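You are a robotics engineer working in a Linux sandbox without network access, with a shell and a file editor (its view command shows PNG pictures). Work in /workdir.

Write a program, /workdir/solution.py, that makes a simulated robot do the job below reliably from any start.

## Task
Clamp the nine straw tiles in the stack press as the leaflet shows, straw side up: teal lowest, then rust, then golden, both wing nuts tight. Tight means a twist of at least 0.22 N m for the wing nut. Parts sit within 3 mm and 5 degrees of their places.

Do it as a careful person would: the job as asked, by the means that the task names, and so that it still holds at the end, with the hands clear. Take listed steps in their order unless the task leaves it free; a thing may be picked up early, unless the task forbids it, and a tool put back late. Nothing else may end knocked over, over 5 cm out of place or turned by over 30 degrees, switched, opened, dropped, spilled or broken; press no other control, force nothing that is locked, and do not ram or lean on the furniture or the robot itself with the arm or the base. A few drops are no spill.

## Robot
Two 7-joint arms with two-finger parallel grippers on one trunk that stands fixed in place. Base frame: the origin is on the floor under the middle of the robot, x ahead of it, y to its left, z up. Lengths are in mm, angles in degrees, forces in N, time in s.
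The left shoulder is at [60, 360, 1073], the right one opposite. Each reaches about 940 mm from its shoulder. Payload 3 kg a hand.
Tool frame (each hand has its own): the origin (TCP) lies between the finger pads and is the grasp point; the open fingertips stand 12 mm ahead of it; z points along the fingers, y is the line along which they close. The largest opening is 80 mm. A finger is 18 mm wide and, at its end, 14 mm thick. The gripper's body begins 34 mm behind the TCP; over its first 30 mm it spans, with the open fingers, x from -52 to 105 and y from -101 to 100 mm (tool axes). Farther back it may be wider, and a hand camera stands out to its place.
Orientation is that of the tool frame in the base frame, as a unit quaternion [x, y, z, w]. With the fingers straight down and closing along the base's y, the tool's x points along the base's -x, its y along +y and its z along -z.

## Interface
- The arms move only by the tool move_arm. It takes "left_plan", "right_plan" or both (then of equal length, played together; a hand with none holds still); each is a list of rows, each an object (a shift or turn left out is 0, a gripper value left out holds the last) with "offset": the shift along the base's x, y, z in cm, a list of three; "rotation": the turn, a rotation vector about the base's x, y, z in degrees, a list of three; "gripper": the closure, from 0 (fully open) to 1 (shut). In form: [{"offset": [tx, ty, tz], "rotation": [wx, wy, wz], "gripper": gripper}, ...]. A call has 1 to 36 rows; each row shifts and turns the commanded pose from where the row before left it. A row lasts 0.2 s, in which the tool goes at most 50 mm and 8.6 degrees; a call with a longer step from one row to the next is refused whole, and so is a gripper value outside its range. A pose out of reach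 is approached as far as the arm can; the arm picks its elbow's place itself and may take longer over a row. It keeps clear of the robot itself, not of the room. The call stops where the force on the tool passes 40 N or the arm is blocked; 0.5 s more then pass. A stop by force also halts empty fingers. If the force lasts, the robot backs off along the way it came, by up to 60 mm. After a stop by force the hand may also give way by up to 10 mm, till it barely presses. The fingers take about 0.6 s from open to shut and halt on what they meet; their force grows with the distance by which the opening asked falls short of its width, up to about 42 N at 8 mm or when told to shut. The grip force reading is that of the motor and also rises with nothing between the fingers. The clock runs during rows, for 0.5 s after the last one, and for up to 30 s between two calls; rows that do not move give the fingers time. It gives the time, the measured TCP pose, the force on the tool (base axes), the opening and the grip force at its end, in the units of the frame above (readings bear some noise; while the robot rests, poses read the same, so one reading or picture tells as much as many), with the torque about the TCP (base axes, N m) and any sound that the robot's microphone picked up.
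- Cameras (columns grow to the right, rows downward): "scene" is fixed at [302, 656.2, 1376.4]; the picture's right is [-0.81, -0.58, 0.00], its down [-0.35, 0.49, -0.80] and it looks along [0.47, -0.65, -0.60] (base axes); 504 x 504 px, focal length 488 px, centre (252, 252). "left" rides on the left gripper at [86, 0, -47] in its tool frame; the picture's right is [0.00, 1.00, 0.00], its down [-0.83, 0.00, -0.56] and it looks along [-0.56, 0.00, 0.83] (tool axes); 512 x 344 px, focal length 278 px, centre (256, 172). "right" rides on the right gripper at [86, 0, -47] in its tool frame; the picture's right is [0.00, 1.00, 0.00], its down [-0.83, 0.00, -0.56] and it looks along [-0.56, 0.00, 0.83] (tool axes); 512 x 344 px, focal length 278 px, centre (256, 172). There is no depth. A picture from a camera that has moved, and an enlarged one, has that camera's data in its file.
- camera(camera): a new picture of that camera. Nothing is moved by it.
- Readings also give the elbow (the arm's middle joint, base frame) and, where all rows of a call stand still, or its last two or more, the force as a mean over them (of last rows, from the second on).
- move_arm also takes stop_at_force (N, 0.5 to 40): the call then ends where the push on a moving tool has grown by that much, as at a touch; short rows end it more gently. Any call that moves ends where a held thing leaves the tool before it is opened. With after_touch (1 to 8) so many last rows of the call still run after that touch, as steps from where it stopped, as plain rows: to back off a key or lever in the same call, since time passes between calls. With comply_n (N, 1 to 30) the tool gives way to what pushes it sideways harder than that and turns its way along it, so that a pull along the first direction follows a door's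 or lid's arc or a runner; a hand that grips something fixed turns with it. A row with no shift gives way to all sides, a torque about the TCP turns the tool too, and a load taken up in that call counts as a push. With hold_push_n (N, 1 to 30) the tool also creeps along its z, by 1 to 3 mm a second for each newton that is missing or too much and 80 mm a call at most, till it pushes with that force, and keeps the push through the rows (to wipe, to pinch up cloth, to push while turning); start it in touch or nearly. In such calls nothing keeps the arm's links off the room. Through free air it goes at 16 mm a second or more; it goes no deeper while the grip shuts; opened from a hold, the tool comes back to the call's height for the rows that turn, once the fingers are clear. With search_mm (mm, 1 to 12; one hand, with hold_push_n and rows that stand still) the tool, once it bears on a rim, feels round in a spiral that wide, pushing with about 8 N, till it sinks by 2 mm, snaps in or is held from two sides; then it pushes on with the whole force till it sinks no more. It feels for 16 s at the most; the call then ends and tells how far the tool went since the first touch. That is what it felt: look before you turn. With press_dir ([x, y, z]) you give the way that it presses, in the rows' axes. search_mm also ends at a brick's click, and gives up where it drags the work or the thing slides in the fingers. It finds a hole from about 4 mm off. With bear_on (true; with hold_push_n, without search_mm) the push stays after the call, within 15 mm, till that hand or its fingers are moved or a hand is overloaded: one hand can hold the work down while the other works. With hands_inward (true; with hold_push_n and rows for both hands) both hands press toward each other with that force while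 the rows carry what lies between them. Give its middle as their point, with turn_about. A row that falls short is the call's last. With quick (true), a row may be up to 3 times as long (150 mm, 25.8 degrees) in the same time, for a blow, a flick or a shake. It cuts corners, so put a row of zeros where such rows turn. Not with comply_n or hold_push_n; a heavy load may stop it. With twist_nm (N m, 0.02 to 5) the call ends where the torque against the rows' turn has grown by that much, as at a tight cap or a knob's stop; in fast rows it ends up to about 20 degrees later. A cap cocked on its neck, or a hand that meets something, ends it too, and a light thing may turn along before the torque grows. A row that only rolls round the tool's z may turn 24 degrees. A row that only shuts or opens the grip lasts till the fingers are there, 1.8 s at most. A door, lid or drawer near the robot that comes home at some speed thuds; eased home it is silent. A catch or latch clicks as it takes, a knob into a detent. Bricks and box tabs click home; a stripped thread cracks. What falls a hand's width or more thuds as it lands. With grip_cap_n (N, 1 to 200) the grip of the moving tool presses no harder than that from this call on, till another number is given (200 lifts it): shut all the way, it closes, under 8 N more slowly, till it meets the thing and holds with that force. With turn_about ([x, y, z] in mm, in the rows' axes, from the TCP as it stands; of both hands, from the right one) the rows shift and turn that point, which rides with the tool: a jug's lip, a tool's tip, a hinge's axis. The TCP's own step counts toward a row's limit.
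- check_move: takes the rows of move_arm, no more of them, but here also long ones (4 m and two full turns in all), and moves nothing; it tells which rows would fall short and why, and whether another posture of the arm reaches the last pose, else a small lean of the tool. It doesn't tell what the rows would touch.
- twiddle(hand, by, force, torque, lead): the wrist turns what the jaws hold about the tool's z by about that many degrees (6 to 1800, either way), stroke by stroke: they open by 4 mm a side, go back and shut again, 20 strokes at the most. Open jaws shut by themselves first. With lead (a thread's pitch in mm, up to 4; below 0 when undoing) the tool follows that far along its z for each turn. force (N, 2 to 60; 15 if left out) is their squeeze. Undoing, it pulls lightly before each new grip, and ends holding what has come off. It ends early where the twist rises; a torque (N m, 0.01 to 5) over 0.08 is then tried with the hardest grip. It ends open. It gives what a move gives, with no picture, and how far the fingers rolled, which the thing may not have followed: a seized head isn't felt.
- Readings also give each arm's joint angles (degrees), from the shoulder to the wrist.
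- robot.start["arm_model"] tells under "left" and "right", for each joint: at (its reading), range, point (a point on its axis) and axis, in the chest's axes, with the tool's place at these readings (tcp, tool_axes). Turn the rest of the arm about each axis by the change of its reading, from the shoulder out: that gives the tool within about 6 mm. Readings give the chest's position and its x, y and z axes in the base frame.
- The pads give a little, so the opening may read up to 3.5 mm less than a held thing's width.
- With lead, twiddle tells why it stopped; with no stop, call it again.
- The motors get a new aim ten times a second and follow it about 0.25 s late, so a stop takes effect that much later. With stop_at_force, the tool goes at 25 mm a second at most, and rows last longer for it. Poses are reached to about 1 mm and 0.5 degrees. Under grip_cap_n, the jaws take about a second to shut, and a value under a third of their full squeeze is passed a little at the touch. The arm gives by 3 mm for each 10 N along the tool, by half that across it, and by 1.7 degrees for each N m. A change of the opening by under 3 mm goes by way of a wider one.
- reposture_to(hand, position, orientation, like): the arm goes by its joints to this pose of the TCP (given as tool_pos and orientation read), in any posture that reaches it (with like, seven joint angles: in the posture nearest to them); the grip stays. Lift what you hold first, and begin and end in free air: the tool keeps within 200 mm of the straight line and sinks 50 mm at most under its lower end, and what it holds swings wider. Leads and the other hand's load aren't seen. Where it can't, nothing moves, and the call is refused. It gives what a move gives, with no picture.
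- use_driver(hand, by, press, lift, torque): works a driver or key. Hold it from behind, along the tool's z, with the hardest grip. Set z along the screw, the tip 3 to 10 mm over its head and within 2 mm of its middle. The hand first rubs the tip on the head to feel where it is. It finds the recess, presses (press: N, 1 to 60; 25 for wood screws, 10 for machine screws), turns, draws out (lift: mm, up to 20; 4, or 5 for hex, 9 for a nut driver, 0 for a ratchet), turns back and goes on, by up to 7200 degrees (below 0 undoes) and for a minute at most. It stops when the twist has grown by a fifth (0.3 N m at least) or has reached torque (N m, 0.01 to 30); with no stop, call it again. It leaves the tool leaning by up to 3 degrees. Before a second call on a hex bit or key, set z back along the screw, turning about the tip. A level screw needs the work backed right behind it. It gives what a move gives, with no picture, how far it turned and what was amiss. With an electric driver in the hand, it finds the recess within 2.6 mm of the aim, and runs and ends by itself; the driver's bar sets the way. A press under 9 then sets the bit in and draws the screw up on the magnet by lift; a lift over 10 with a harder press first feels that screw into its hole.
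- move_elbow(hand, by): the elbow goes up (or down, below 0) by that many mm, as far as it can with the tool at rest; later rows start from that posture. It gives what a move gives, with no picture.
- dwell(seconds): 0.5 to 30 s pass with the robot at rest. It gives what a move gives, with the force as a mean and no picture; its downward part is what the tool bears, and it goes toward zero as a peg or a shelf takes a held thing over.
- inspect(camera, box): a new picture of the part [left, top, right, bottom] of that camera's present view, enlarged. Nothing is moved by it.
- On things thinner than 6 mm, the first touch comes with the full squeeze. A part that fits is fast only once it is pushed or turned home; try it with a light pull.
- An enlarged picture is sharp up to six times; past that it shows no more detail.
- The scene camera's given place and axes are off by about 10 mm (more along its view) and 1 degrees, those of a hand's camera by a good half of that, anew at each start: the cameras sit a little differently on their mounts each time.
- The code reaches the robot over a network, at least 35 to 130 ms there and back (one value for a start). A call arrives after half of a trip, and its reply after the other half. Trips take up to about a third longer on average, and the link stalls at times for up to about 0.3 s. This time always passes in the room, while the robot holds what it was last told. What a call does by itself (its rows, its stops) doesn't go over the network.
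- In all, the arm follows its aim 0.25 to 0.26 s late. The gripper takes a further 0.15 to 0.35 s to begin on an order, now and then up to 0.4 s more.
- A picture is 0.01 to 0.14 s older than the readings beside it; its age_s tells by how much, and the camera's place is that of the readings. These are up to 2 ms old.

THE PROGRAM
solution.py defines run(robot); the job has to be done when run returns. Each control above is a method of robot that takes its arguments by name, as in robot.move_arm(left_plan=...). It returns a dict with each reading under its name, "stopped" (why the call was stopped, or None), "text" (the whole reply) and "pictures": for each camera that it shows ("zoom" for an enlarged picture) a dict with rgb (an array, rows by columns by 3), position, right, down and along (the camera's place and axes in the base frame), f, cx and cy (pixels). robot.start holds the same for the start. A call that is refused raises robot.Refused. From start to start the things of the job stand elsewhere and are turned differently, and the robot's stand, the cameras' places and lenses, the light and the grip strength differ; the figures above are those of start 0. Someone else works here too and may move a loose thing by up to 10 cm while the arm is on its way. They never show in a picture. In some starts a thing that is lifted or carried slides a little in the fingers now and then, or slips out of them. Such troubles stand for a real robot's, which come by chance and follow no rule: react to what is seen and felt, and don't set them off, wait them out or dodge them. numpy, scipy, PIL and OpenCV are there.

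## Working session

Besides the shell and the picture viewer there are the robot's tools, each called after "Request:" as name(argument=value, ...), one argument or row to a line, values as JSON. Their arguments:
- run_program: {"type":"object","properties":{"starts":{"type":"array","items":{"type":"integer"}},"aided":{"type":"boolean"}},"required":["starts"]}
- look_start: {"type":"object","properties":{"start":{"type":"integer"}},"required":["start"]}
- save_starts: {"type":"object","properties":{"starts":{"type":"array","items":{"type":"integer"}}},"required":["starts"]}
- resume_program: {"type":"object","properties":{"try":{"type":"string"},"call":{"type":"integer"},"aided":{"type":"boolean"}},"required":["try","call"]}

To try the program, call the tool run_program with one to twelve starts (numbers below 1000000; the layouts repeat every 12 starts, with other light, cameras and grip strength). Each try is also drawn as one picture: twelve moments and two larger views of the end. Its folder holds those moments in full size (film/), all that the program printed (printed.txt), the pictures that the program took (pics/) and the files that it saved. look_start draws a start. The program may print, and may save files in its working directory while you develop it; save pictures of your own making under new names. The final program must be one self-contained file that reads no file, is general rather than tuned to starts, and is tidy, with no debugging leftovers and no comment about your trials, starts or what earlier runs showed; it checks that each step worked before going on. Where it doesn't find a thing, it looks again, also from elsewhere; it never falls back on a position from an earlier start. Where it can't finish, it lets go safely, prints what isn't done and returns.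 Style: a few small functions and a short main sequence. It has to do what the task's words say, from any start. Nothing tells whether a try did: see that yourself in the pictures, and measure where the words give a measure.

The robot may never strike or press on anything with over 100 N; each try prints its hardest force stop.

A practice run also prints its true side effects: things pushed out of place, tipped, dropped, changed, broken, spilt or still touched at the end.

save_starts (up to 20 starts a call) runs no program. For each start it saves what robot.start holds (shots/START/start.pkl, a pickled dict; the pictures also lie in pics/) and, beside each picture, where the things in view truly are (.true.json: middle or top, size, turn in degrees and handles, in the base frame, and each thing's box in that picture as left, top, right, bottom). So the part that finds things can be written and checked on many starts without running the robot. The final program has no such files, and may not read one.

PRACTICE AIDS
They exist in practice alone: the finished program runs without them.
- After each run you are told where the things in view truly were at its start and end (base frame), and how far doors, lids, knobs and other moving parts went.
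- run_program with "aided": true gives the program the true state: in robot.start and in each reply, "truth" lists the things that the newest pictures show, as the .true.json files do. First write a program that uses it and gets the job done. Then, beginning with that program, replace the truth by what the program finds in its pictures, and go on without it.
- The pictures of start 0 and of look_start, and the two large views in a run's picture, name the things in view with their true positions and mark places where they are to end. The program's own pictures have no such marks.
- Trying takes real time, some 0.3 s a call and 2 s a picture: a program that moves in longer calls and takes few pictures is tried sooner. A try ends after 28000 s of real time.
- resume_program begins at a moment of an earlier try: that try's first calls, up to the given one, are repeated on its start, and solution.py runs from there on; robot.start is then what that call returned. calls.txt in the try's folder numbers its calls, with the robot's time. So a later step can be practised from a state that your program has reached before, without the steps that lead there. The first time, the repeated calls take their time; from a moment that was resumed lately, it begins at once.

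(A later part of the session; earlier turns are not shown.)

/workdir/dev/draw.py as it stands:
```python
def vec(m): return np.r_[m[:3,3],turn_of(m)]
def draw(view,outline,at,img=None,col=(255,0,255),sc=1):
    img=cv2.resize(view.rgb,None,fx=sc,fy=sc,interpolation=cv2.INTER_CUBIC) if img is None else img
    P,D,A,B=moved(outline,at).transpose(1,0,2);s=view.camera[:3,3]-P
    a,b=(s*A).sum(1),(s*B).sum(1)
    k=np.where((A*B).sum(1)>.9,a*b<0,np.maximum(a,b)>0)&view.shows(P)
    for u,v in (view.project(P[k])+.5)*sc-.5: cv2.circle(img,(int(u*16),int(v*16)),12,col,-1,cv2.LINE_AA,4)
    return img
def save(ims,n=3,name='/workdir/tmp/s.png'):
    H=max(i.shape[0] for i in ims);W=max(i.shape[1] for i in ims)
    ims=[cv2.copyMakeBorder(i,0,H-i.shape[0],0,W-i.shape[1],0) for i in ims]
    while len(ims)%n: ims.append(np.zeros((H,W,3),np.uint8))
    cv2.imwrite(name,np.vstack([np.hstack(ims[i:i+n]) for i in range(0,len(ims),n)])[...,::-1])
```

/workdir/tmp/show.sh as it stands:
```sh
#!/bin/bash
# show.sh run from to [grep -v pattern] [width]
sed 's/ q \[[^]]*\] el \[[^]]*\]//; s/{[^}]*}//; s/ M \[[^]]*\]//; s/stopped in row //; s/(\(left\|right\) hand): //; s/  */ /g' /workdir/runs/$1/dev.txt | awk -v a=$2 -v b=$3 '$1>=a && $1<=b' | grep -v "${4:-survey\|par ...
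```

Request:
run_program(
  starts=[102,107,113,118,77,78,80,81,82,83,84,85],
)

```text
start 102: the program ran to its end; ended at 1010 s after 465 calls; force stops 0; side effects: none; picture: runs/034_start102/film.png
truly, at the start (base frame, mm): iron press base middle [773.0, -26.0, 795.0], turned -78.0 degrees; teal straw tile middle [757.0, -309.0, 745.0], turned -105.0 degrees; teal straw tile middle [625.0, -189.0, 745.0], turned -109.0 degrees; teal straw tile middle [840.0, -424.0, 745.0], turned -99.0 degrees; beaded caul middle [652.0, 267.0, 747.0], turned -83.0 degrees; rust straw tile middle [654.0, -389.0, 745.0], turned -87.0 degrees; rust straw tile middle [743.0, -227.0, 745.0], turned -73.0 degrees; rust straw tile middle [870.0, -322.0, 745.0], turned -100.0 degrees; beaded caul middle [762.0, 279.0, 747.0], turned -85.0 degrees; golden straw tile middle [828.0, -227.0, 745.0], turned -74.0 degrees; golden straw tile middle [652.0, -303.0, 745.0], turned -105.0 degrees; golden straw tile middle [753.0, -431.0, 745.0], turned -57.0 degrees; dark pressure bar middle [879.0, 322.0, 749.0], turned -88.0 degrees; thick washer middle [668.0, 107.0, 744.0], turned -88.0 degrees; thick washer middle [670.0, 19.0, 744.0], turned -71.0 degrees; wing nut middle [622.0, -2.0, 751.0], turned -70.0 degrees
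truly, at the end (base frame, mm): iron press base middle [773.0, -26.0, 795.0], turned -78.0 degrees; teal straw tile middle [757.0, -309.0, 745.0], turned -105.0 degrees; teal straw tile middle [625.0, -189.0, 745.0], turned -109.0 degrees; teal straw tile middle [840.0, -424.0, 745.0], turned -99.0 degrees; beaded caul middle [774.0, -26.0, 772.0], turned -78.0 degrees; rust straw tile middle [654.0, -389.0, 745.0], turned -87.0 degrees; rust straw tile middle [743.0, -227.0, 745.0], turned -73.0 degrees; rust straw tile middle [870.0, -322.0, 745.0], turned -100.0 degrees; beaded caul middle [773.0, -25.0, 786.0], turned -78.0 degrees; golden straw tile middle [828.0, -227.0, 745.0], turned -74.0 degrees; golden straw tile middle [652.0, -303.0, 745.0], turned -105.0 degrees; golden straw tile middle [753.0, -431.0, 745.0], turned -57.0 degrees; dark pressure bar middle [773.0, -25.0, 802.0], turned -78.0 degrees; thick washer middle [668.0, 107.0, 744.0], turned -88.0 degrees; thick washer middle [670.0, 19.0, 744.0], turned -71.0 degrees; wing nut middle [629.0, 8.0, 749.0], turned 128.0 degrees
 317.1 GOT IT 0
 360.7 TROUBLE the toppled wing nut has slipped out
 500.5 GOT IT 1
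 539.8 GOT IT 2
 671.1 GOT IT 3
 856.2 GOT IT 4
 987.4 GOT IT 5

start 107: the program ran to its end; ended at 977 s after 466 calls; force stops 0; side effects: none; picture: runs/034_start107/film.png
truly, at the start (base frame, mm): iron press base middle [769.0, 5.0, 795.0], turned -82.0 degrees; teal straw tile middle [761.0, -324.0, 745.0], turned -89.0 degrees; teal straw tile middle [665.0, -232.0, 745.0], turned -115.0 degrees; teal straw tile middle [910.0, -281.0, 745.0], turned -83.0 degrees; beaded caul middle [609.0, 313.0, 747.0], turned -88.0 degrees; rust straw tile middle [644.0, -420.0, 745.0], turned -76.0 degrees; rust straw tile middle [750.0, -238.0, 745.0], turned -63.0 degrees; rust straw tile middle [923.0, -199.0, 745.0], turned -54.0 degrees; beaded caul middle [740.0, 327.0, 747.0], turned -83.0 degrees; golden straw tile middle [834.0, -227.0, 745.0], turned -105.0 degrees; golden straw tile middle [624.0, -335.0, 745.0], turned -85.0 degrees; golden straw tile middle [838.0, -427.0, 745.0], turned -69.0 degrees; dark pressure bar middle [831.0, 345.0, 749.0], turned -88.0 degrees; thick washer middle [670.0, 122.0, 744.0], turned -71.0 degrees; thick washer middle [631.0, -52.0, 744.0], turned -98.0 degrees; wing nut middle [621.0, 2.0, 751.0], turned -91.0 degrees
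truly, at the end (base frame, mm): iron press base middle [769.0, 5.0, 795.0], turned -82.0 degrees; teal straw tile middle [761.0, -324.0, 745.0], turned -89.0 degrees; teal straw tile middle [665.0, -232.0, 745.0], turned -115.0 degrees; teal straw tile middle [910.0, -281.0, 745.0], turned -83.0 degrees; beaded caul middle [769.0, 4.0, 786.0], turned -82.0 degrees; rust straw tile middle [644.0, -420.0, 745.0], turned -76.0 degrees; rust straw tile middle [750.0, -238.0, 745.0], turned -63.0 degrees; rust straw tile middle [923.0, -199.0, 745.0], turned -54.0 degrees; beaded caul middle [769.0, 4.0, 772.0], turned -82.0 degrees; golden straw tile middle [834.0, -227.0, 745.0], turned -105.0 degrees; golden straw tile middle [624.0, -335.0, 745.0], turned -85.0 degrees; golden straw tile middle [838.0, -427.0, 745.0], turned -69.0 degrees; dark pressure bar middle [768.0, 4.0, 802.0], turned -82.0 degrees; thick washer middle [670.0, 122.0, 744.0], turned -71.0 degrees; thick washer middle [631.0, -52.0, 744.0], turned -98.0 degrees; wing nut middle [688.0, -2.0, 749.0], turned 114.0 degrees
 171.9 TROUBLE the left hand did not get where it should (stopped in row 9 (left hand): the held thing left the tool; the commanded pose is now the measured one)
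 314.3 GOT IT 0
 440.1 GOT IT 1
 477.9 GOT IT 2
 526.1 TROUBLE the left hand did not get where it should (stopped in row 18 (left hand): the held thing left the tool; the commanded pose is now the measured one)
 655.4 GOT IT 3
 815.5 GOT IT 4
 955.7 GOT IT 5

start 113: the program ran to its end; ended at 1065 s after 453 calls; force stops 0; side effects: none; picture: runs/034_start113/film.png
truly, at the start (base frame, mm): iron press base middle [781.0, -14.0, 795.0], turned -98.0 degrees; teal straw tile middle [767.0, -322.0, 745.0], turned -85.0 degrees; teal straw tile middle [597.0, -134.0, 745.0], turned -89.0 degrees; teal straw tile middle [941.0, -378.0, 745.0], turned -100.0 degrees; beaded caul middle [658.0, 316.0, 747.0], turned -82.0 degrees; rust straw tile middle [679.0, -401.0, 745.0], turned -66.0 degrees; rust straw tile middle [734.0, -214.0, 745.0], turned -92.0 degrees; rust straw tile middle [841.0, -352.0, 745.0], turned -98.0 degrees; beaded caul middle [755.0, 270.0, 747.0], turned -93.0 degrees; golden straw tile middle [809.0, -202.0, 745.0], turned -100.0 degrees; golden straw tile middle [646.0, -310.0, 745.0], turned -107.0 degrees; golden straw tile middle [759.0, -437.0, 745.0], turned -86.0 degrees; dark pressure bar middle [839.0, 290.0, 749.0], turned -91.0 degrees; thick washer middle [643.0, 126.0, 744.0], turned -57.0 degrees; thick washer middle [627.0, 68.0, 744.0], turned -118.0 degrees; wing nut middle [676.0, -14.0, 751.0], turned -97.0 degrees
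truly, at the end (base frame, mm): iron press base middle [781.0, -14.0, 795.0], turned -98.0 degrees; teal straw tile middle [767.0, -322.0, 745.0], turned -85.0 degrees; teal straw tile middle [597.0, -134.0, 745.0], turned -89.0 degrees; teal straw tile middle [941.0, -378.0, 745.0], turned -100.0 degrees; beaded caul middle [780.0, -14.0, 772.0], turned -98.0 degrees; rust straw tile middle [679.0, -401.0, 745.0], turned -66.0 degrees; rust straw tile middle [734.0, -214.0, 745.0], turned -92.0 degrees; rust straw tile middle [841.0, -352.0, 745.0], turned -98.0 degrees; beaded caul middle [781.0, -15.0, 786.0], turned 82.0 degrees; golden straw tile middle [809.0, -202.0, 745.0], turned -100.0 degrees; golden straw tile middle [646.0, -310.0, 745.0], turned -107.0 degrees; golden straw tile middle [759.0, -437.0, 745.0], turned -86.0 degrees; dark pressure bar middle [782.0, -15.0, 802.0], turned -98.0 degrees; thick washer middle [643.0, 126.0, 744.0], turned -57.0 degrees; thick washer middle [627.0, 68.0, 744.0], turned -118.0 degrees; wing nut middle [599.0, 182.0, 751.0], turned -98.0 degrees
 262.8 GOT IT 0
 408.2 GOT IT 1
 531.8 TROUBLE the wing nut is not where it was
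 611.4 GOT IT 2
 757.6 GOT IT 3
 891.7 GOT IT 4
1041.3 GOT IT 5

start 118: the program ran to its end; ended at 949 s after 404 calls; force stops 0; side effects: none; picture: runs/034_start118/film.png
truly, at the start (base frame, mm): iron press base middle [769.0, 15.0, 795.0], turned -87.0 degrees; teal straw tile middle [768.0, -310.0, 745.0], turned -92.0 degrees; teal straw tile middle [665.0, -165.0, 745.0], turned -93.0 degrees; teal straw tile middle [908.0, -370.0, 745.0], turned -122.0 degrees; beaded caul middle [601.0, 269.0, 747.0], turned -94.0 degrees; rust straw tile middle [633.0, -387.0, 745.0], turned -100.0 degrees; rust straw tile middle [737.0, -173.0, 745.0], turned -86.0 degrees; rust straw tile middle [833.0, -301.0, 745.0], turned -87.0 degrees; beaded caul middle [719.0, 312.0, 747.0], turned -98.0 degrees; golden straw tile middle [851.0, -196.0, 745.0], turned -91.0 degrees; golden straw tile middle [595.0, -223.0, 745.0], turned -97.0 degrees; golden straw tile middle [722.0, -384.0, 745.0], turned -64.0 degrees; dark pressure bar middle [835.0, 318.0, 749.0], turned -91.0 degrees; thick washer middle [662.0, 95.0, 744.0], turned -117.0 degrees; thick washer middle [632.0, 33.0, 744.0], turned -93.0 degrees; wing nut middle [654.0, -50.0, 751.0], turned -89.0 degrees
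truly, at the end (base frame, mm): iron press base middle [769.0, 15.0, 795.0], turned -87.0 degrees; teal straw tile middle [768.0, -310.0, 745.0], turned -92.0 degrees; teal straw tile middle [665.0, -165.0, 745.0], turned -93.0 degrees; teal straw tile middle [908.0, -370.0, 745.0], turned -122.0 degrees; beaded caul middle [770.0, 15.0, 772.0], turned -87.0 degrees; rust straw tile middle [633.0, -387.0, 745.0], turned -100.0 degrees; rust straw tile middle [737.0, -173.0, 745.0], turned -86.0 degrees; rust straw tile middle [833.0, -301.0, 745.0], turned -87.0 degrees; beaded caul middle [769.0, 15.0, 786.0], turned -87.0 degrees; golden straw tile middle [851.0, -196.0, 745.0], turned -91.0 degrees; golden straw tile middle [595.0, -223.0, 745.0], turned -97.0 degrees; golden straw tile middle [722.0, -384.0, 745.0], turned -64.0 degrees; dark pressure bar middle [770.0, 16.0, 802.0], turned -87.0 degrees; thick washer middle [656.0, 102.0, 744.0], turned -133.0 degrees; thick washer middle [632.0, 33.0, 744.0], turned -93.0 degrees; wing nut middle [600.0, 121.0, 751.0], turned -87.0 degrees
 259.7 GOT IT 0
 391.9 GOT IT 1
 478.6 TROUBLE the toppled wing nut was missed
 518.1 GOT IT 2
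 601.1 TROUBLE the wing nut has slipped out
 669.0 GOT IT 3
 791.6 TROUBLE the wing nut has slipped out
 824.1 GOT IT 4
 928.4 GOT IT 5

start 77: the program ran to its end; ended at 1951 s after 1086 calls; force stops 0; side effects: none; picture: runs/034_start77/film.png
truly, at the start (base frame, mm): iron press base middle [781.0, -14.0, 795.0], turned -98.0 degrees; teal straw tile middle [767.0, -321.0, 745.0], turned -84.0 degrees; teal straw tile middle [597.0, -134.0, 745.0], turned -89.0 degrees; teal straw tile middle [941.0, -378.0, 745.0], turned -100.0 degrees; beaded caul middle [658.0, 316.0, 747.0], turned -82.0 degrees; rust straw tile middle [679.0, -401.0, 745.0], turned -66.0 degrees; rust straw tile middle [734.0, -214.0, 745.0], turned -92.0 degrees; rust straw tile middle [841.0, -352.0, 745.0], turned -98.0 degrees; beaded caul middle [755.0, 270.0, 747.0], turned -93.0 degrees; golden straw tile middle [809.0, -202.0, 745.0], turned -100.0 degrees; golden straw tile middle [646.0, -310.0, 745.0], turned -107.0 degrees; golden straw tile middle [759.0, -437.0, 745.0], turned -86.0 degrees; dark pressure bar middle [839.0, 290.0, 749.0], turned -91.0 degrees; thick washer middle [643.0, 127.0, 744.0], turned -57.0 degrees; thick washer middle [627.0, 68.0, 744.0], turned -118.0 degrees; wing nut middle [676.0, -14.0, 751.0], turned -97.0 degrees
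truly, at the end (base frame, mm): iron press base middle [781.0, -14.0, 795.0], turned -98.0 degrees; teal straw tile middle [790.0, 46.0, 767.0], turned -8.0 degrees; teal straw tile middle [781.0, -13.0, 767.0], turned 172.0 degrees; teal straw tile middle [772.0, -73.0, 767.0], turned 172.0 degrees; beaded caul middle [781.0, -13.0, 779.0], turned -98.0 degrees; rust straw tile middle [782.0, -14.0, 788.0], turned 82.0 degrees; rust straw tile middle [772.0, -72.0, 788.0], turned -98.0 degrees; rust straw tile middle [790.0, 47.0, 788.0], turned -8.0 degrees; beaded caul middle [782.0, -15.0, 800.0], turned 82.0 degrees; golden straw tile middle [791.0, 45.0, 810.0], turned -98.0 degrees; golden straw tile middle [782.0, -15.0, 810.0], turned -98.0 degrees; golden straw tile middle [774.0, -74.0, 810.0], turned -98.0 degrees; dark pressure bar middle [782.0, -14.0, 824.0], turned -98.0 degrees; thick washer middle [797.0, 95.0, 837.0], turned -67.0 degrees; thick washer middle [766.0, -123.0, 837.0], turned -153.0 degrees; wing nut middle [766.0, -123.0, 851.0], turned -80.0 degrees
The nine tiles are in the press, and both wing nuts are tight.

start 78: the program ran to its end; ended at 1802 s after 1014 calls; force stops 0; side effects: none; picture: runs/034_start78/film.png
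truly, at the start (base frame, mm): iron press base middle [773.0, -26.0, 795.0], turned -78.0 degrees; teal straw tile middle [757.0, -310.0, 745.0], turned -105.0 degrees; teal straw tile middle [625.0, -189.0, 745.0], turned -109.0 degrees; teal straw tile middle [839.0, -424.0, 745.0], turned -99.0 degrees; beaded caul middle [652.0, 267.0, 747.0], turned -83.0 degrees; rust straw tile middle [654.0, -390.0, 745.0], turned -87.0 degrees; rust straw tile middle [743.0, -227.0, 745.0], turned -73.0 degrees; rust straw tile middle [869.0, -323.0, 745.0], turned -100.0 degrees; beaded caul middle [762.0, 279.0, 747.0], turned -85.0 degrees; golden straw tile middle [828.0, -227.0, 745.0], turned -74.0 degrees; golden straw tile middle [652.0, -303.0, 745.0], turned -105.0 degrees; golden straw tile middle [753.0, -431.0, 745.0], turned -57.0 degrees; dark pressure bar middle [879.0, 322.0, 749.0], turned -88.0 degrees; thick washer middle [668.0, 107.0, 744.0], turned -88.0 degrees; thick washer middle [670.0, 19.0, 744.0], turned -71.0 degrees; wing nut middle [622.0, -3.0, 751.0], turned -70.0 degrees
truly, at the end (base frame, mm): iron press base middle [773.0, -26.0, 795.0], turned -78.0 degrees; teal straw tile middle [760.0, 33.0, 767.0], turned -78.0 degrees; teal straw tile middle [773.0, -26.0, 767.0], turned 102.0 degrees; teal straw tile middle [785.0, -84.0, 767.0], turned -168.0 degrees; beaded caul middle [773.0, -26.0, 779.0], turned -78.0 degrees; rust straw tile middle [760.0, 32.0, 789.0], turned 12.0 degrees; rust straw tile middle [772.0, -26.0, 788.0], turned -168.0 degrees; rust straw tile middle [785.0, -85.0, 788.0], turned -168.0 degrees; beaded caul middle [774.0, -26.0, 800.0], turned -78.0 degrees; golden straw tile middle [762.0, 32.0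, 810.0], turned 102.0 degrees; dark pressure bar middle [773.0, -26.0, 824.0], turned -78.0 degrees; thick washer middle [751.0, 82.0, 837.0], turned -100.0 degrees; thick washer middle [796.0, -133.0, 836.0], turned -43.0 degrees; wing nut middle [795.0, -134.0, 851.0], turned -86.0 degrees; wing nut middle [751.0, 82.0, 852.0], turned -129.0 degrees; crank wheel middle [670.0, 560.0, 760.0], turned -90.0 degrees
 512.0 TROUBLE the golden tile is not where it was
The nine tiles are in the press, and both wing nuts are tight.

start 80: the program ran to its end; ended at 1865 s after 1025 calls; force stops 0; side effects: none; picture: runs/034_start80/film.png
truly, at the start (base frame, mm): iron press base middle [776.0, -37.0, 795.0], turned -101.0 degrees; teal straw tile middle [738.0, -313.0, 745.0], turned -90.0 degrees; teal straw tile middle [610.0, -206.0, 745.0], turned -92.0 degrees; teal straw tile middle [927.0, -352.0, 745.0], turned -47.0 degrees; beaded caul middle [615.0, 319.0, 747.0], turned -82.0 degrees; rust straw tile middle [587.0, -401.0, 745.0], turned -93.0 degrees; rust straw tile middle [752.0, -220.0, 745.0], turned -93.0 degrees; rust straw tile middle [909.0, -232.0, 745.0], turned -68.0 degrees; beaded caul middle [722.0, 335.0, 747.0], turned -95.0 degrees; golden straw tile middle [831.0, -228.0, 745.0], turned -76.0 degrees; golden straw tile middle [621.0, -326.0, 745.0], turned -76.0 degrees; golden straw tile middle [795.0, -427.0, 745.0], turned -56.0 degrees; dark pressure bar middle [843.0, 263.0, 749.0], turned -90.0 degrees; thick washer middle [690.0, 144.0, 744.0], turned -64.0 degrees; thick washer middle [650.0, -63.0, 744.0], turned -106.0 degrees; wing nut middle [620.0, 24.0, 751.0], turned -106.0 degrees
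truly, at the end (base frame, mm): iron press base middle [775.0, -37.0, 795.0], turned -101.0 degrees; teal straw tile middle [786.0, 23.0, 767.0], turned -101.0 degrees; teal straw tile middle [775.0, -36.0, 767.0], turned -101.0 degrees; teal straw tile middle [764.0, -95.0, 767.0], turned -101.0 degrees; beaded caul middle [775.0, -36.0, 779.0], turned -101.0 degrees; rust straw tile middle [776.0, -36.0, 788.0], turned -101.0 degrees; rust straw tile middle [786.0, 23.0, 789.0], turned -101.0 degrees; rust straw tile middle [764.0, -95.0, 788.0], turned 169.0 degrees; beaded caul middle [776.0, -37.0, 801.0], turned -101.0 degrees; golden straw tile middle [776.0, -37.0, 810.0], turned -11.0 degrees; golden straw tile middle [787.0, 22.0, 810.0], turned 79.0 degrees; dark pressure bar middle [775.0, -37.0, 824.0], turned -101.0 degrees; thick washer middle [797.0, 71.0, 837.0], turned -78.0 degrees; wing nut middle [796.0, 71.0, 852.0], turned -131.0 degrees; wing nut middle [755.0, -145.0, 852.0], turned -23.0 degrees; crank wheel middle [670.0, 560.0, 760.0], turned -90.0 degrees
 804.9 TROUBLE the washer has slipped out
The nine tiles are in the press, and both wing nuts are tight.

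start 81: the program ran to its end; ended at 1766 s after 971 calls; force stops 0; side effects: none; picture: runs/034_start81/film.png
truly, at the start (base frame, mm): iron press base middle [776.0, -17.0, 795.0], turned -97.0 degrees; teal straw tile middle [762.0, -311.0, 745.0], turned -93.0 degrees; teal straw tile middle [611.0, -186.0, 745.0], turned -70.0 degrees; teal straw tile middle [909.0, -321.0, 745.0], turned -63.0 degrees; beaded caul middle [674.0, 269.0, 747.0], turned -91.0 degrees; rust straw tile middle [617.0, -406.0, 745.0], turned -125.0 degrees; rust straw tile middle [732.0, -215.0, 745.0], turned -115.0 degrees; rust straw tile middle [834.0, -321.0, 745.0], turned -90.0 degrees; beaded caul middle [752.0, 320.0, 747.0], turned -90.0 degrees; golden straw tile middle [890.0, -186.0, 745.0], turned -118.0 degrees; golden straw tile middle [677.0, -311.0, 745.0], turned -90.0 degrees; golden straw tile middle [798.0, -428.0, 745.0], turned -59.0 degrees; dark pressure bar middle [856.0, 325.0, 749.0], turned -102.0 degrees; thick washer middle [601.0, 42.0, 744.0], turned -58.0 degrees; thick washer middle [657.0, 81.0, 744.0], turned -116.0 degrees; wing nut middle [649.0, -28.0, 751.0], turned -110.0 degrees
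truly, at the end (base frame, mm): iron press base middle [776.0, -17.0, 795.0], turned -97.0 degrees; teal straw tile middle [768.0, -76.0, 767.0], turned -7.0 degrees; teal straw tile middle [775.0, -16.0, 767.0], turned -7.0 degrees; teal straw tile middle [784.0, 42.0, 767.0], turned -7.0 degrees; beaded caul middle [776.0, -16.0, 779.0], turned -97.0 degrees; rust straw tile middle [775.0, -15.0, 788.0], turned -7.0 degrees; rust straw tile middle [784.0, 43.0, 788.0], turned -97.0 degrees; rust straw tile middle [768.0, -75.0, 788.0], turned -97.0 degrees; beaded caul middle [776.0, -16.0, 800.0], turned -97.0 degrees; golden straw tile middle [768.0, -75.0, 810.0], turned 172.0 degrees; golden straw tile middle [776.0, -16.0, 810.0], turned -97.0 degrees; golden straw tile middle [783.0, 43.0, 810.0], turned 83.0 degrees; dark pressure bar middle [777.0, -17.0, 824.0], turned 83.0 degrees; thick washer middle [791.0, 92.0, 837.0], turned -37.0 degrees; thick washer middle [762.0, -126.0, 837.0], turned -97.0 degrees; wing nut middle [762.0, -126.0, 852.0], turned 8.0 degrees
The nine tiles are in the press, and both wing nuts are tight.

start 82: the program ran to its end; ended at 2010 s after 1165 calls; force stops 0; side effects: none; picture: runs/034_start82/film.png
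truly, at the start (base frame, mm): iron press base middle [769.0, 14.0, 795.0], turned -87.0 degrees; teal straw tile middle [767.0, -310.0, 745.0], turned -92.0 degrees; teal straw tile middle [665.0, -166.0, 745.0], turned -93.0 degrees; teal straw tile middle [908.0, -370.0, 745.0], turned -122.0 degrees; beaded caul middle [601.0, 268.0, 747.0], turned -94.0 degrees; rust straw tile middle [633.0, -388.0, 745.0], turned -100.0 degrees; rust straw tile middle [737.0, -173.0, 745.0], turned -86.0 degrees; rust straw tile middle [833.0, -302.0, 745.0], turned -87.0 degrees; beaded caul middle [719.0, 312.0, 747.0], turned -98.0 degrees; golden straw tile middle [851.0, -196.0, 745.0], turned -91.0 degrees; golden straw tile middle [595.0, -223.0, 745.0], turned -97.0 degrees; golden straw tile middle [722.0, -384.0, 745.0], turned -64.0 degrees; dark pressure bar middle [835.0, 318.0, 749.0], turned -91.0 degrees; thick washer middle [662.0, 95.0, 744.0], turned -117.0 degrees; thick washer middle [632.0, 33.0, 744.0], turned -93.0 degrees; wing nut middle [654.0, -51.0, 751.0], turned -89.0 degrees
truly, at the end (base frame, mm): iron press base middle [769.0, 15.0, 795.0], turned -87.0 degrees; teal straw tile middle [765.0, 75.0, 767.0], turned 3.0 degrees; teal straw tile middle [769.0, 15.0, 767.0], turned -87.0 degrees; teal straw tile middle [773.0, -45.0, 767.0], turned -177.0 degrees; beaded caul middle [770.0, 14.0, 779.0], turned -87.0 degrees; rust straw tile middle [774.0, -46.0, 788.0], turned -87.0 degrees; rust straw tile middle [770.0, 13.0, 788.0], turned -177.0 degrees; beaded caul middle [770.0, 14.0, 800.0], turned -87.0 degrees; golden straw tile middle [774.0, -46.0, 810.0], turned 3.0 degrees; golden straw tile middle [769.0, 13.0, 810.0],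 turned -87.0 degrees; dark pressure bar middle [769.0, 14.0, 824.0], turned -87.0 degrees; thick washer middle [775.0, -95.0, 837.0], turned -50.0 degrees; thick washer middle [763.0, 125.0, 837.0], turned -125.0 degrees; wing nut middle [775.0, -95.0, 852.0], turned -2.0 degrees; wing nut middle [763.0, 124.0, 852.0], turned -159.0 degrees; crank wheel middle [670.0, 560.0, 760.0], turned -90.0 degrees
 303.3 TROUBLE the teal tile does not go down
 646.2 TROUBLE the left hand did not get where it should (stopped in row 12 (left hand): the held thing left the tool; the commanded pose is now the measured one)
The nine tiles are in the press, and both wing nuts are tight.

start 83: the program ran to its end; ended at 1903 s after 1025 calls; force stops 0; side effects: none; picture: runs/034_start83/film.png
truly, at the start (base frame, mm): iron press base middle [769.0, 5.0, 795.0], turned -82.0 degrees; teal straw tile middle [761.0, -324.0, 745.0], turned -89.0 degrees; teal straw tile middle [665.0, -232.0, 745.0], turned -115.0 degrees; teal straw tile middle [910.0, -281.0, 745.0], turned -83.0 degrees; beaded caul middle [609.0, 313.0, 747.0], turned -88.0 degrees; rust straw tile middle [644.0, -420.0, 745.0], turned -76.0 degrees; rust straw tile middle [750.0, -238.0, 745.0], turned -63.0 degrees; rust straw tile middle [923.0, -199.0, 745.0], turned -54.0 degrees; beaded caul middle [740.0, 327.0, 747.0], turned -83.0 degrees; golden straw tile middle [834.0, -227.0, 745.0], turned -105.0 degrees; golden straw tile middle [624.0, -335.0, 745.0], turned -85.0 degrees; golden straw tile middle [838.0, -427.0, 745.0], turned -69.0 degrees; dark pressure bar middle [831.0, 345.0, 749.0], turned -88.0 degrees; thick washer middle [670.0, 122.0, 744.0], turned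 -71.0 degrees; thick washer middle [631.0, -52.0, 744.0], turned -98.0 degrees; wing nut middle [621.0, 2.0, 751.0], turned -91.0 degrees
truly, at the end (base frame, mm): iron press base middle [769.0, 5.0, 795.0], turned -82.0 degrees; teal straw tile middle [769.0, 5.0, 767.0], turned 8.0 degrees; teal straw tile middle [777.0, -55.0, 767.0], turned -82.0 degrees; teal straw tile middle [760.0, 65.0, 767.0], turned 9.0 degrees; beaded caul middle [769.0, 5.0, 801.0], turned -82.0 degrees; rust straw tile middle [770.0, 5.0, 788.0], turned 98.0 degrees; rust straw tile middle [761.0, 65.0, 788.0], turned 8.0 degrees; rust straw tile middle [779.0, -55.0, 788.0], turned -82.0 degrees; beaded caul middle [769.0, 5.0, 779.0], turned -82.0 degrees; dark pressure bar middle [769.0, 5.0, 824.0], turned -82.0 degrees; thick washer middle [785.0, -104.0, 837.0], turned 0.0 degrees; thick washer middle [753.0, 114.0, 837.0], turned -29.0 degrees; wing nut middle [753.0, 114.0, 852.0], turned -105.0 degrees; wing nut middle [784.0, -104.0, 852.0], turned 69.0 degrees; crank wheel middle [670.0, 560.0, 760.0], turned -90.0 degrees
 457.6 TROUBLE the right hand did not get where it should (stopped in row 12 (right hand): the held thing left the tool; the commanded pose is now the measured one)
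 599.6 TROUBLE the left hand was stopped (stopped in row 3 (left hand): the held thing left the tool; the commanded pose is now the measured one)
The nine tiles are in the press, and both wing nuts are tight.

start 84: the program ran to its end; ended at 1964 s after 1069 calls; force stops 0; side effects: none; picture: runs/034_start84/film.png
truly, at the start (base frame, mm): iron press base middle [776.0, -7.0, 795.0], turned -92.0 degrees; teal straw tile middle [756.0, -310.0, 745.0], turned -94.0 degrees; teal straw tile middle [618.0, -102.0, 745.0], turned -59.0 degrees; teal straw tile middle [880.0, -401.0, 745.0], turned -113.0 degrees; beaded caul middle [589.0, 235.0, 747.0], turned -92.0 degrees; rust straw tile middle [663.0, -387.0, 745.0], turned -67.0 degrees; rust straw tile middle [662.0, -229.0, 745.0], turned -114.0 degrees; rust straw tile middle [875.0, -321.0, 745.0], turned -51.0 degrees; beaded caul middle [731.0, 317.0, 747.0], turned -97.0 degrees; golden straw tile middle [846.0, -239.0, 745.0], turned -94.0 degrees; golden straw tile middle [748.0, -222.0, 745.0], turned -117.0 degrees; golden straw tile middle [749.0, -404.0, 745.0], turned -103.0 degrees; dark pressure bar middle [833.0, 302.0, 749.0], turned -91.0 degrees; thick washer middle [609.0, 70.0, 744.0], turned -81.0 degrees; thick washer middle [655.0, 54.0, 744.0], turned -91.0 degrees; wing nut middle [627.0, 3.0, 751.0], turned -104.0 degrees
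truly, at the end (base frame, mm): iron press base middle [776.0, -7.0, 795.0], turned -92.0 degrees; teal straw tile middle [779.0, 54.0, 767.0], turned -2.0 degrees; teal straw tile middle [776.0, -6.0, 767.0], turned -2.0 degrees; beaded caul middle [776.0, -6.0, 779.0], turned -92.0 degrees; rust straw tile middle [779.0, 54.0, 789.0], turned 88.0 degrees; rust straw tile middle [776.0, -7.0, 788.0], turned -2.0 degrees; beaded caul middle [777.0, -7.0, 800.0], turned -92.0 degrees; golden straw tile middle [776.0, -6.0, 810.0], turned -92.0 degrees; golden straw tile middle [779.0, 53.0, 810.0], turned -2.0 degrees; dark pressure bar middle [777.0, -7.0, 824.0], turned -92.0 degrees; thick washer middle [782.0, 103.0, 837.0], turned -86.0 degrees; thick washer middle [773.0, -117.0, 836.0], turned -54.0 degrees; wing nut middle [781.0, 103.0, 852.0], turned -121.0 degrees; wing nut middle [772.0, -117.0, 851.0], turned -87.0 degrees; crank wheel middle [670.0, 560.0, 760.0], turned -90.0 degrees
 337.4 TROUBLE the rust tile was missed
 724.0 TROUBLE the left hand did not get where it should (None)
 727.9 TROUBLE the left hand did not get where it should (None)
 788.3 TROUBLE no pressure bar was found
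1169.0 TROUBLE the wing nut has slipped out
The nine tiles are in the press, and both wing nuts are tight.

start 85: the program ran to its end; ended at 1727 s after 958 calls; force stops 0; side effects: none; picture: runs/034_start85/film.png
truly, at the start (base frame, mm): iron press base middle [773.0, -2.0, 795.0], turned -83.0 degrees; teal straw tile middle [761.0, -302.0, 745.0], turned -77.0 degrees; teal straw tile middle [618.0, -214.0, 745.0], turned -95.0 degrees; teal straw tile middle [900.0, -414.0, 745.0], turned -87.0 degrees; beaded caul middle [651.0, 263.0, 747.0], turned -86.0 degrees; rust straw tile middle [654.0, -428.0, 745.0], turned -87.0 degrees; rust straw tile middle [712.0, -196.0, 745.0], turned -94.0 degrees; rust straw tile middle [836.0, -323.0, 745.0], turned -87.0 degrees; beaded caul middle [747.0, 292.0, 747.0], turned -83.0 degrees; golden straw tile middle [791.0, -204.0, 745.0], turned -78.0 degrees; golden straw tile middle [634.0, -316.0, 745.0], turned -112.0 degrees; golden straw tile middle [755.0, -401.0, 745.0], turned -93.0 degrees; dark pressure bar middle [895.0, 285.0, 749.0], turned -76.0 degrees; thick washer middle [593.0, 59.0, 744.0], turned -97.0 degrees; thick washer middle [676.0, -45.0, 744.0], turned -84.0 degrees; wing nut middle [629.0, -16.0, 751.0], turned -79.0 degrees
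truly, at the end (base frame, mm): iron press base middle [772.0, -3.0, 795.0], turned -83.0 degrees; teal straw tile middle [765.0, 56.0, 767.0], turned 7.0 degrees; teal straw tile middle [772.0, -3.0, 767.0], turned 8.0 degrees; teal straw tile middle [779.0, -62.0, 767.0], turned -173.0 degrees; beaded caul middle [773.0, -3.0, 801.0], turned -83.0 degrees; rust straw tile middle [780.0, -61.0, 788.0], turned -83.0 degrees; rust straw tile middle [773.0, -3.0, 788.0], turned -173.0 degrees; rust straw tile middle [765.0, 57.0, 789.0], turned 8.0 degrees; beaded caul middle [772.0, -2.0, 779.0], turned -83.0 degrees; golden straw tile middle [774.0, -3.0, 810.0], turned -83.0 degrees; dark pressure bar middle [773.0, -2.0, 824.0], turned -83.0 degrees; thick washer middle [758.0, 106.0, 837.0], turned -61.0 degrees; thick washer middle [786.0, -111.0, 837.0], turned -16.0 degrees; wing nut middle [758.0, 107.0, 852.0], turned -158.0 degrees; wing nut middle [786.0, -112.0, 852.0], turned 69.0 degrees; crank wheel middle [670.0, 560.0, 760.0], turned -90.0 degrees
The nine tiles are in the press, and both wing nuts are tight.
```

```bash
cd /workdir; cp -r src tmp/src_034; tmp/show.sh 034_start84 690 860 "park" 150 | head -60
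```

```text
 691.0 r feel_wall.bear_down 3 [772.3 -66.2 821.7 87.7 4.9 0.4] w 47.2 F [ 2.1 -4.1 4.3] 
 691.0 WALL True
 691.0 short golden tile 0.3 True
 693.2 r release.set_width 4 [772.4 -66.2 821.9 87.7 4.9 0.4] w 57.3 F [-0.1 0. -0.1] 
 695.0 r release.rise 6 [770.4 -64.3 863.9 87.6 4.6 0.1] w 57.3 F [-0.2 0.4 0.1] 
 695.0 fit 113 measure_stack.refit change [1.55, 0.71, -0.12, -0.01, 0.0, -0.07] share 0.76 at [775.9 -5.6 739.3 -0. -0. 87.8]
 695.0 fit 114 measure_stack.refit change [1.59, 0.69, -0.15, -0.01, 0.0, -0.06] share 0.76 at [776. -5.5 739.3 -0. -0. 87.8]
 695.0 fit 115 check_placed.refit change [0.41, 1.2, -0.11, 0.16, -0.15, 0.3] share 0.92 at [772.5 -65. 805.1 0.2 0. 88.1]
 695.0 fit 116 check_placed.refit change [0.41, 1.2, -0.12, 0.17, -0.15, 0.31] share 0.92 at [772.5 -65. 805.1 0.3 0. 88.1]
 695.0 STEP 76 0
 705.2 l preview.go 22 [778.8 53.9 875.9 -92.3 -0.2 0.3] w 65.8 F [ 0.4 -0.3 0.3] 
 705.2 fit 117 measure_stack.refit change [-1.16, 0.31, -0.02, -0.01, -0.0, -0.08] share 0.79 at [775.6 -6.7 739.2 -0. -0. 87.7]
 705.2 fit 118 measure_stack.refit change [-1.16, 0.31, -0.02, -0.01, -0.0, -0.08] share 0.79 at [775.6 -6.7 739.2 -0. -0. 87.7]
 706.9 l approach.set_width 4 [778.8 53.9 875.8 -92.1 -0.1 0.2] w 65.8 F [ 0.2 0. -0.1] 
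 710.6 l approach.go 16 [831.7 362.7 798. -91.3 0.4 0.1] w 65.8 F [0. 0.6 0.1] 
 711.8 l approach.go 3 [834.3 361.4 798.1 -91.3 0.2 0.1] w 65.8 F [ 0.3 0.2 -0.2] 
 711.8 fit 119 approach.refit change [-0.32, -0.8, 0.75, -0.0, -0.02, 0.29] share 1.00 at [833.2 301.2 739.8 0. -0. 89.1]
 711.8 fit 120 approach.refit change [-0.32, -0.8, 0.76, -0.0, -0.02, 0.29] share 1.00 at [833.2 301.2 739.8 0. -0. 89.1]
 711.8 carry pressure bar left 9 [834.1 361.2 753.8 -90.9 -0. -0. ] [778.3 54.4 829.3 -92.2 -0. -0. ]
 713.1 l take.settle 3 [833.7 361.1 775.8 -90.8 -0.4 0.1] w 65.8 F [-0.1 -0.2 -0.3] 
 716.2 l take.move 13 [834.5 360.8 754.3 -90.8 -0. -0.2] w 65.8 F [0.1 0.1 0.1] 
 718.0 l take.shut_on 4 [834.5 360.8 754.4 -91. -0. -0.2] w 55.8 F [0. 0. 0.2] 
 719.8 l take.rise 6 [835.1 360.2 799. -90.8 0.4 -0.2] w 55.8 F [-0.4 -0. -1.6] 
 724.0 l aim.go 18 [779.7 64.6 890.9 -91.9 -0.6 0. ] w 55.5 F [ 0.8 16.8 2.7] 
 724.0 TROUBLE the left hand did not get where it should (None)
 727.9 l set_down.go 16 [599.7 288.9 890. -92.6 0.4 0.2] w 55.8 F [-0.4 0.2 -1.9] 
 727.9 TROUBLE the left hand did not get where it should (None)
 730.5 l set_down.go 10 [602.9 299.4 788.3 -92.3 0.2 -0. ] w 55.9 F [-0.1 -0.1 -1. ] 
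 731.7 l set_down.go 3 [602.5 299.9 766.7 -92.3 0.2 -0. ] w 55.7 F [ 0.6 -0.2 -1. ] 
 735.9 l set_down.bear_down 18 [602.8 299.5 757. -92.3 -0. -0. ] w 55.7 F [-0.4 0.4 1.8] 
 738.0 l release.set_width 4 [602.7 299.5 757. -92.3 -0. -0. ] w 66.0 F [0.1 0. 0.2] 
 739.8 l release.rise 6 [602.8 298.8 800. -92.3 -0. -0. ] w 66.0 F [-0.3 -0.3 0.4] 
 741.5 l recover.set_width 4 [602.8 298.8 800. -92.3 -0. -0. ] w 76.1 F [-0. -0.3 -0.2] 
 743.3 l recover.rise 6 [601.8 299.3 845.3 -92.3 -0. -0. ] w 76.1 F [ 0. -0.1 0.2] 
 745.1 l survey.set_width 4 [601.9 299.3 845.3 -92.3 -0. -0. ] w 79.9 F [ 0.1 -0.1 -0. ] 
 749.4 l survey.go 19 [ 589.8 279.8 1080.7 -0.1 -0.3 -0.2] w 79.9 F [-0.4 0.1 0.3] 
 749.4 STEP 76 0
 752.4 l survey.set_width 4 [ 589.8 279.9 1080.6 -0.1 -0.3 -0.2] w 79.9 F [ 0. 0.2 -0. ] 
 754.1 l survey.go 6 [ 589.9 280.1 1079.6 -0.1 -0.1 0.1] w 79.9 F [ 0. -0. -0.1] 
 757.1 l survey.set_width 4 [ 589.9 280.1 1079.7 -0.1 0. 0.1] w 79.9 F [ 0.1 -0. -0.1] 
 760.5 l survey.go 14 [ 590.5 19.1 1079.5 -0.1 -0.1 0.1] w 79.9 F [-0. -0.4 0.1] 
 763.8 r survey.set_width 4 [ 400.7 -339.3 959.8 0.5 0.2 -0.2] w 80.1 F [0.1 0.1 0.1] 
 771.4 r survey.go 13 [ 590. -280.9 1079.4 -0.1 -0.1 -0.1] w 80.1 F [-0.1 -0.1 0.2] 
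 774.2 l survey.set_width 4 [398.8 340.4 959.8 -0.1 0.5 -0.1] w 79.9 F [-0.1 -0.2 -0.1] 
 781.2 l survey.go 16 [ 700.6 379.7 1079.9 0.2 -0. -0. ] w 79.9 F [ 0.5 -0.1 0.5] 
 784.0 l survey.set_width 4 [ 700.6 379.8 1080. 0.2 0.1 0. ] w 79.9 F [0. 0.1 0.4] 
 787.2 l survey.go 13 [ 680.4 151.9 1081.7 0.2 0.1 0. ] w 79.9 F [-0.1 -0.4 -0. ] 
 788.3 l survey.go 3 [ 680.1 149.3 1080. 0.2 0.1 0. ] w 79.9 F [ 0.1 -0.1 -0.1] 
 788.3 FALLEN? pressure bar 121
 788.3 TROUBLE no pressure bar was found
 796.1 l recover.set_width 4 [ 680.1 149.3 1080. 0.2 0.1 0. ] w 79.9 F [-0.1 -0. 0.2] 
 797.9 l recover.rise 6 [ 679.6 149.1 1124.1 0.2 0.1 0. ] w 79.9 F [ 0.1 -0.2 0.2] 
 799.3 l survey.set_width 4 [ 679.6 149.1 1123.9 0.2 0.1 0. ] w 79.9 F [-0. -0.2 -0.2] 
 801.6 l survey.go 9 [ 590. 148.6 1078.8 -0.2 -0. -0. ] w 79.9 F [-0.2 -0.1 -0.1] 
 801.6 STEP 76 0
 811.8 r preview.go 21 [774. -64.2 878. 87.7 0.1 0.4] w 80.1 F [0.3 0.7 0.5] 
 812.9 r preview.go 3 [772.7 -66.9 876.2 87.7 0.1 0.4] w 80.1 F [ 0.2 -0.2 -0.2] 
 812.9 fit 122 measure_stack.refit change [1.39, 0.25, 0.08, -0.01, 0.0, 0.09] share 0.80 at [775.4 -5.3 739.3 -0. -0. 87.8]
 812.9 fit 123 measure_stack.refit change [1.42, 0.24, 0.06, -0.01, 0.0, 0.09] share 0.80 at [775.4 -5.3 739.3 -0. -0. 87.8]
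 814.9 r approach.set_width 4 [772.7 -66.9 876.3 87.7 0.1 0.4] w 66.2 F [ 0.1 0.1 -0. ] 
```

```bash
cd /workdir && tmp/show.sh 034_start82 100 350 "park\|survey\|feel_wall\|\.go" 130 | grep -v "^[ 0-9.]* WALL" | head -60
```

```text
 100.9 r take.settle 3 [ 646.6 -164. 758.8 -3.2 25. 0. ] w 58.0 F [-0. -0.2 0. ] 
 102.1 r take.settle 3 [ 646.5 -164. 758.8 -3.2 25. 0. ] w 58.0 F [0.1 0.1 0. ] 
 103.3 r take.settle 3 [ 645. -164.8 757.4 -3.2 25. 0. ] w 58.0 F [-0.1 0.1 -0.3] 
 104.5 r take.settle 3 [ 646.5 -165. 758.7 -3.2 25. 0. ] w 58.0 F [-0.2 -0. -0.1] 
 105.7 r take.settle 3 [ 645. -164.7 758.5 -3.2 25. 0. ] w 58.0 F [-0.2 -0.4 0.1] 
 107.5 r take.shut_on 4 [ 645. -164.6 758.5 -3.6 25. 0. ] w 46.8 F [ 0. -0. 0.] 
 109.3 r take.rise 6 [ 645.3 -165.3 803.1 -3.8 24.8 -0. ] w 46.8 F [-0.1 0.1 0.4] 
 113.6 fit 5 check_load.refit change [2.22, 0.23, 0.1, -0.13, -0.15, 0.14] share 0.96 at [770.9 14.8 807.6 -0.2 -0.2 3.3]
 113.6 fit 6 check_load.refit change [2.64, 0.23, 0.05, -0.13, -0.24, 0.16] share 0.96 at [771.3 14.8 807.6 -0.2 -0.3 3.3]
 113.6 fit 7 measure_stack.refit change [0.22, 0.24, 0.39, 0.01, 0.0, 0.08] share 0.89 at [768.6 14.6 740.4 0. 0. 93.1]
 113.6 fit 8 measure_stack.refit change [0.22, 0.24, 0.39, 0.01, 0.0, 0.08] share 0.88 at [768.6 14.6 740.4 0. 0. 93.1]
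 115.3 r aim.settle 4 [747.3 12.4 785.3 3.2 25.1 0.1] w 46.8 F [-0.1 0.1 -0.6] 
 116.6 r aim.settle 3 [747.7 13.9 785.3 3.2 25.1 0.1] w 46.8 F [ 0.1 0.1 -0.1] 
 123.2 r seat.bear_down 30 [748.4 13.2 780.2 2.9 25.2 -0.1] w 46.8 F [ 2.5 -0.7 3.8] 
 130.4 short teal tile -0.4 True
 132.8 r release.set_width 4 [748.4 13.8 780.4 2.7 25.1 0. ] w 56.6 F [ 0. -0.3 0.1] 
 134.6 r release.rise 6 [747.7 15.9 823.8 3.2 25.2 0. ] w 56.6 F [ 0.1 -0. 0.2] 
 134.6 fit 9 measure_stack.refit change [0.07, -0.07, 0.15, 0.01, 0.01, 0.02] share 0.87 at [768.6 14.7 740.5 -0. 0. 93.1]
 134.6 fit 10 measure_stack.refit change [0.06, -0.06, 0.15, 0.01, 0.01, 0.02] share 0.87 at [768.6 14.7 740.5 -0. 0. 93.1]
 134.6 fit 11 check_placed.refit change [0.72, 0.84, -0.18, -0.37, 0.27, -0.38] share 0.97 at [767.8 15.4 762.4 -0.5 -0.1 92.8]
 134.6 fit 12 check_placed.refit change [0.7, 0.94, -0.13, -0.34, 0.29, -0.4] share 0.93 at [767.7 15.4 762.4 -0.5 -0.1 92.7]
 134.6 STEP 22 60
 137.4 r approach.set_width 4 [747.8 15.9 823.7 3.2 25.2 0. ] w 57.9 F [-0.3 -0.1 -0.1] 
 143.3 fit 13 approach.refit change [-0.03, -0.15, 0.07, 0.0, 0.0, -0.04] share 0.91 at [ 767.5 -309.8 740.1 0. -0. -1.9]
 143.3 fit 14 approach.refit change [-0.03, -0.15, 0.07, 0.0, 0.0, -0.04] share 0.91 at [ 767.5 -309.8 740.1 0. -0. -1.9]
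 143.3 carry teal tile right 18 [ 762.5 -309.7 758.3 -1.9 25. -0. ] [765.6 69.6 780.7 93.1 25. 0. ]
 144.8 r take.settle 4 [ 763.4 -309.6 772.9 -1.6 25.2 0.2] w 57.9 F [ 0.3 -0.1 0. ] 
 147.4 r take.move 10 [ 762. -308.8 757.6 -1.7 25.1 0.2] w 57.9 F [ 0.1 -0.2 -0.1] 
 148.6 r take.settle 3 [ 762.7 -309.8 758.6 -1.9 25. -0.2] w 57.9 F [-0.1 0.2 0.1] 
 150.4 r take.shut_on 4 [ 762.7 -310. 758.4 -1.9 25. -0.2] w 46.8 F [0. 0.1 0. ] 
 152.2 r take.rise 6 [ 762.2 -309.9 802.8 -1.9 25. -0.2] w 46.8 F [-0.2 -0.1 -0.1] 
 158.9 fit 15 check_load.refit change [2.08, 0.38, -0.07, -0.06, 0.01, -0.14] share 0.87 at [765.6 76.4 808. 0. -0.2 93.2]
 158.9 fit 16 check_load.refit change [2.33, 0.32, -0.11, -0.06, -0.05, -0.14] share 0.86 at [765.7 76.7 807.9 0.1 -0.3 93.2]
 158.9 fit 17 measure_stack.refit change [0.37, -0.08, -0.61, 0.0, -0.0, -0.22] share 0.92 at [768.7 15.1 739.9 0. -0. 92.9]
 158.9 fit 18 measure_stack.refit change [0.35, -0.1, -0.59, 0.0, 0.0, -0.2] share 0.89 at [768.7 15.1 739.9 0. 0. 92.9]
 160.6 r aim.settle 4 [766.8 69.9 786. 92.7 24.8 -0.3] w 46.8 F [ 0.2 -0.2 -0.1] 
 161.8 r aim.settle 3 [766.5 71. 785.3 92.7 24.8 -0.3] w 46.8 F [-0.1 0.1 -0.1] 
 163.0 r aim.settle 3 [765.5 70.4 784.1 92.7 24.8 -0.3] w 46.9 F [ 0. 0.3 -0.3] 
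 164.2 r aim.settle 3 [766.7 70.1 785.3 92.7 24.8 -0.3] w 46.9 F [0.2 0.1 0. ] 
 165.4 r aim.settle 3 [765.3 70.3 785.6 92.5 24.7 -0.3] w 46.9 F [ 0. 0.3 -0.3] 
 166.6 r aim.settle 3 [766.1 70.7 785.3 93.4 24.9 0.2] w 46.9 F [ 0.1 0.1 -0.4] 
 173.2 r seat.bear_down 30 [766.5 70.1 780.5 93.3 24.8 0.2] w 46.9 F [ 0.6 -1.2 4.1] 
 180.4 short teal tile 0.3 True
 182.6 r release.set_width 4 [765.8 70.2 780.7 93.3 24.9 0.1] w 57.0 F [ 0.1 -0. 0.1] 
 184.4 r release.rise 6 [765.7 71. 822.8 93.3 24.9 0.1] w 57.0 F [ 0.2 0.1 -0.2] 
 184.4 fit 19 measure_stack.refit change [-0.32, -0.24, 0.35, 0.0, 0.01, 0.16] share 0.91 at [769. 14.8 740.3 -0. 0. 93.1]
 184.4 fit 20 measure_stack.refit change [-0.32, -0.24, 0.35, 0.0, 0.01, 0.16] share 0.92 at [769. 14.8 740.3 -0. 0. 93.1]
 184.4 fit 21 check_placed.refit change [0.27, 0.95, -0.14, -0.46, -0.19, -0.71] share 0.97 at [764.8 74.9 762.1 -0.2 -0.5 92.4]
 184.4 fit 22 check_placed.refit change [0.27, 0.95, -0.14, -0.47, -0.19, -0.73] share 0.97 at [764.8 74.9 762.1 -0.2 -0.5 92.3]
 184.4 STEP 22 -60
 189.1 r approach.set_width 4 [765.7 71. 822.6 93.3 24.9 0.1] w 58.1 F [0.1 0.1 0. ] 
 197.2 fit 23 approach.refit change [-0.38, 0.97, -0.18, -0.01, -0.0, -0.2] share 1.00 at [ 907.4 -370. 739.6 -0. -0. 58.3]
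 197.2 fit 24 approach.refit change [-0.38, 0.97, -0.19, -0.01, -0.0, -0.21] share 1.00 at [ 907.4 -370. 739.6 -0. -0. 58.3]
 197.2 relay teal tile right 130 [ 898.9 -364.8 757.8 148.3 -25. -0. ] [ 719.5 -259.9 758.2 93.1 -25. -0. ]
 198.8 r take.settle 4 [ 898.1 -364. 771.5 148.4 -25.2 0.2] w 58.1 F [ 0.6 0.5 -0.2] 
 200.0 r take.settle 3 [ 898.8 -365.4 771.7 148.4 -25.2 0.2] w 58.1 F [0.3 0.1 0.2] 
 202.4 r take.move 9 [ 898. -365.2 758.2 148.4 -25.2 0.2] w 58.1 F [-0.5 -0. 0.1] 
 203.6 r take.settle 3 [ 899.7 -364.5 757.7 148.4 -25.2 0.2] w 58.1 F [-0.2 0.2 0.1] 
 204.8 r take.settle 3 [ 898.9 -365. 757.8 148.4 -25.2 0.2] w 58.1 F [ 0.1 -0.3 0.3] 
 206.6 r take.shut_on 4 [ 899. -364.9 757.9 148.6 -24.9 -0.3] w 47.3 F [-0.1 0.1 0.2] 
```

```bash
cd /workdir && awk '$1>=718 && $1<=736' runs/034_start84/dev.txt | grep " w " | sed 's/ q \[.*//; s/  */ /g' | cut -c1-150; sed -n 20,40p tmp/common.py; python3 - <<'E'
exec(open('/workdir/tmp/common.py').read())
name,vs,st,lo,cl,lf=pickle.load(open('runs/034_start84/fallen121.pkl','rb'))
print([(n,vec(a)[:3]) for n,a in lo])
ims=[v[0][...,::-1] for v in vs]; ims.append(ims[0]*0)
cv2.imwrite('tmp/s.png',np.vstack([np.hstack(ims[:3]),np.hstack(ims[3:6])]))
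E
```

```text
 718.0 l take.shut_on 4 [834.5 360.8 754.4 -91. -0. -0.2] w 55.8 F [0. 0. 0.2] M [0.12, 0.07, 0.04]
 719.8 l take.rise 6 [835.1 360.2 799. -90.8 0.4 -0.2] w 55.8 F [-0.4 -0. -1.6] M [0.11, 0.03, -0.01]
 724.0 l aim.go 18 [779.7 64.6 890.9 -91.9 -0.6 0. ] w 55.5 F [ 0.8 16.8 2.7] M [0.05, -0.04, 0.07]
 727.9 l set_down.go 16 [599.7 288.9 890. -92.6 0.4 0.2] w 55.8 F [-0.4 0.2 -1.9] M [0.06, 0.01, 0.04]
 730.5 l set_down.go 10 [602.9 299.4 788.3 -92.3 0.2 -0. ] w 55.9 F [-0.1 -0.1 -1. ] M [-0.14, 0.05, -0.01]
 731.7 l set_down.go 3 [602.5 299.9 766.7 -92.3 0.2 -0. ] w 55.7 F [ 0.6 -0.2 -1. ] M [-0.05, 0.01, -0.05]
 735.9 l set_down.bear_down 18 {'hold_push_n': 3, 'press_dir': [0, 0, -1]} [602.8 299.5 757. -92.3 -0. -0. ] w 55.7 F [-0.4 0.4 1.8] M [-0.16, 0.0, -0
    o,g,vs,sp,re,at,sh,who=pickle.load(open(f,'rb'));views=[]
    for rgb,ff,c,cam,bl in vs:
        v=View.__new__(View);v.rgb,v.f,v.centre,v.camera,v.blockers=rgb,ff,c,cam,bl;v.shades=np.log(rgb.astype(np.float32)+40);views.append(v)
    return o,g,views,sp,re,at,sh,who
def load_bench(f):
    K={k.name:k for k in (BASE,TOPPLED,FLIPPED,*LOOSE)};T=lambda ts:[Thing(K[n],a) for n,a in ts];b=Bench()
    s,l,b.clutter,b.leaflet,hs=pickle.load(open(f,'rb'));b.stack,b.loose=T(s),T(l);return b
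[('wing nut', array([696.97, -54.16, 739.83])), ('washer', array([654.55,  53.15, 740.02])), ('wing nut', array([626.5,   2.2, 739.9])), ('washer', array([608.37,  70.15, 740.02])), ('caul', array([600.36, 243.54, 742.52]))]
```

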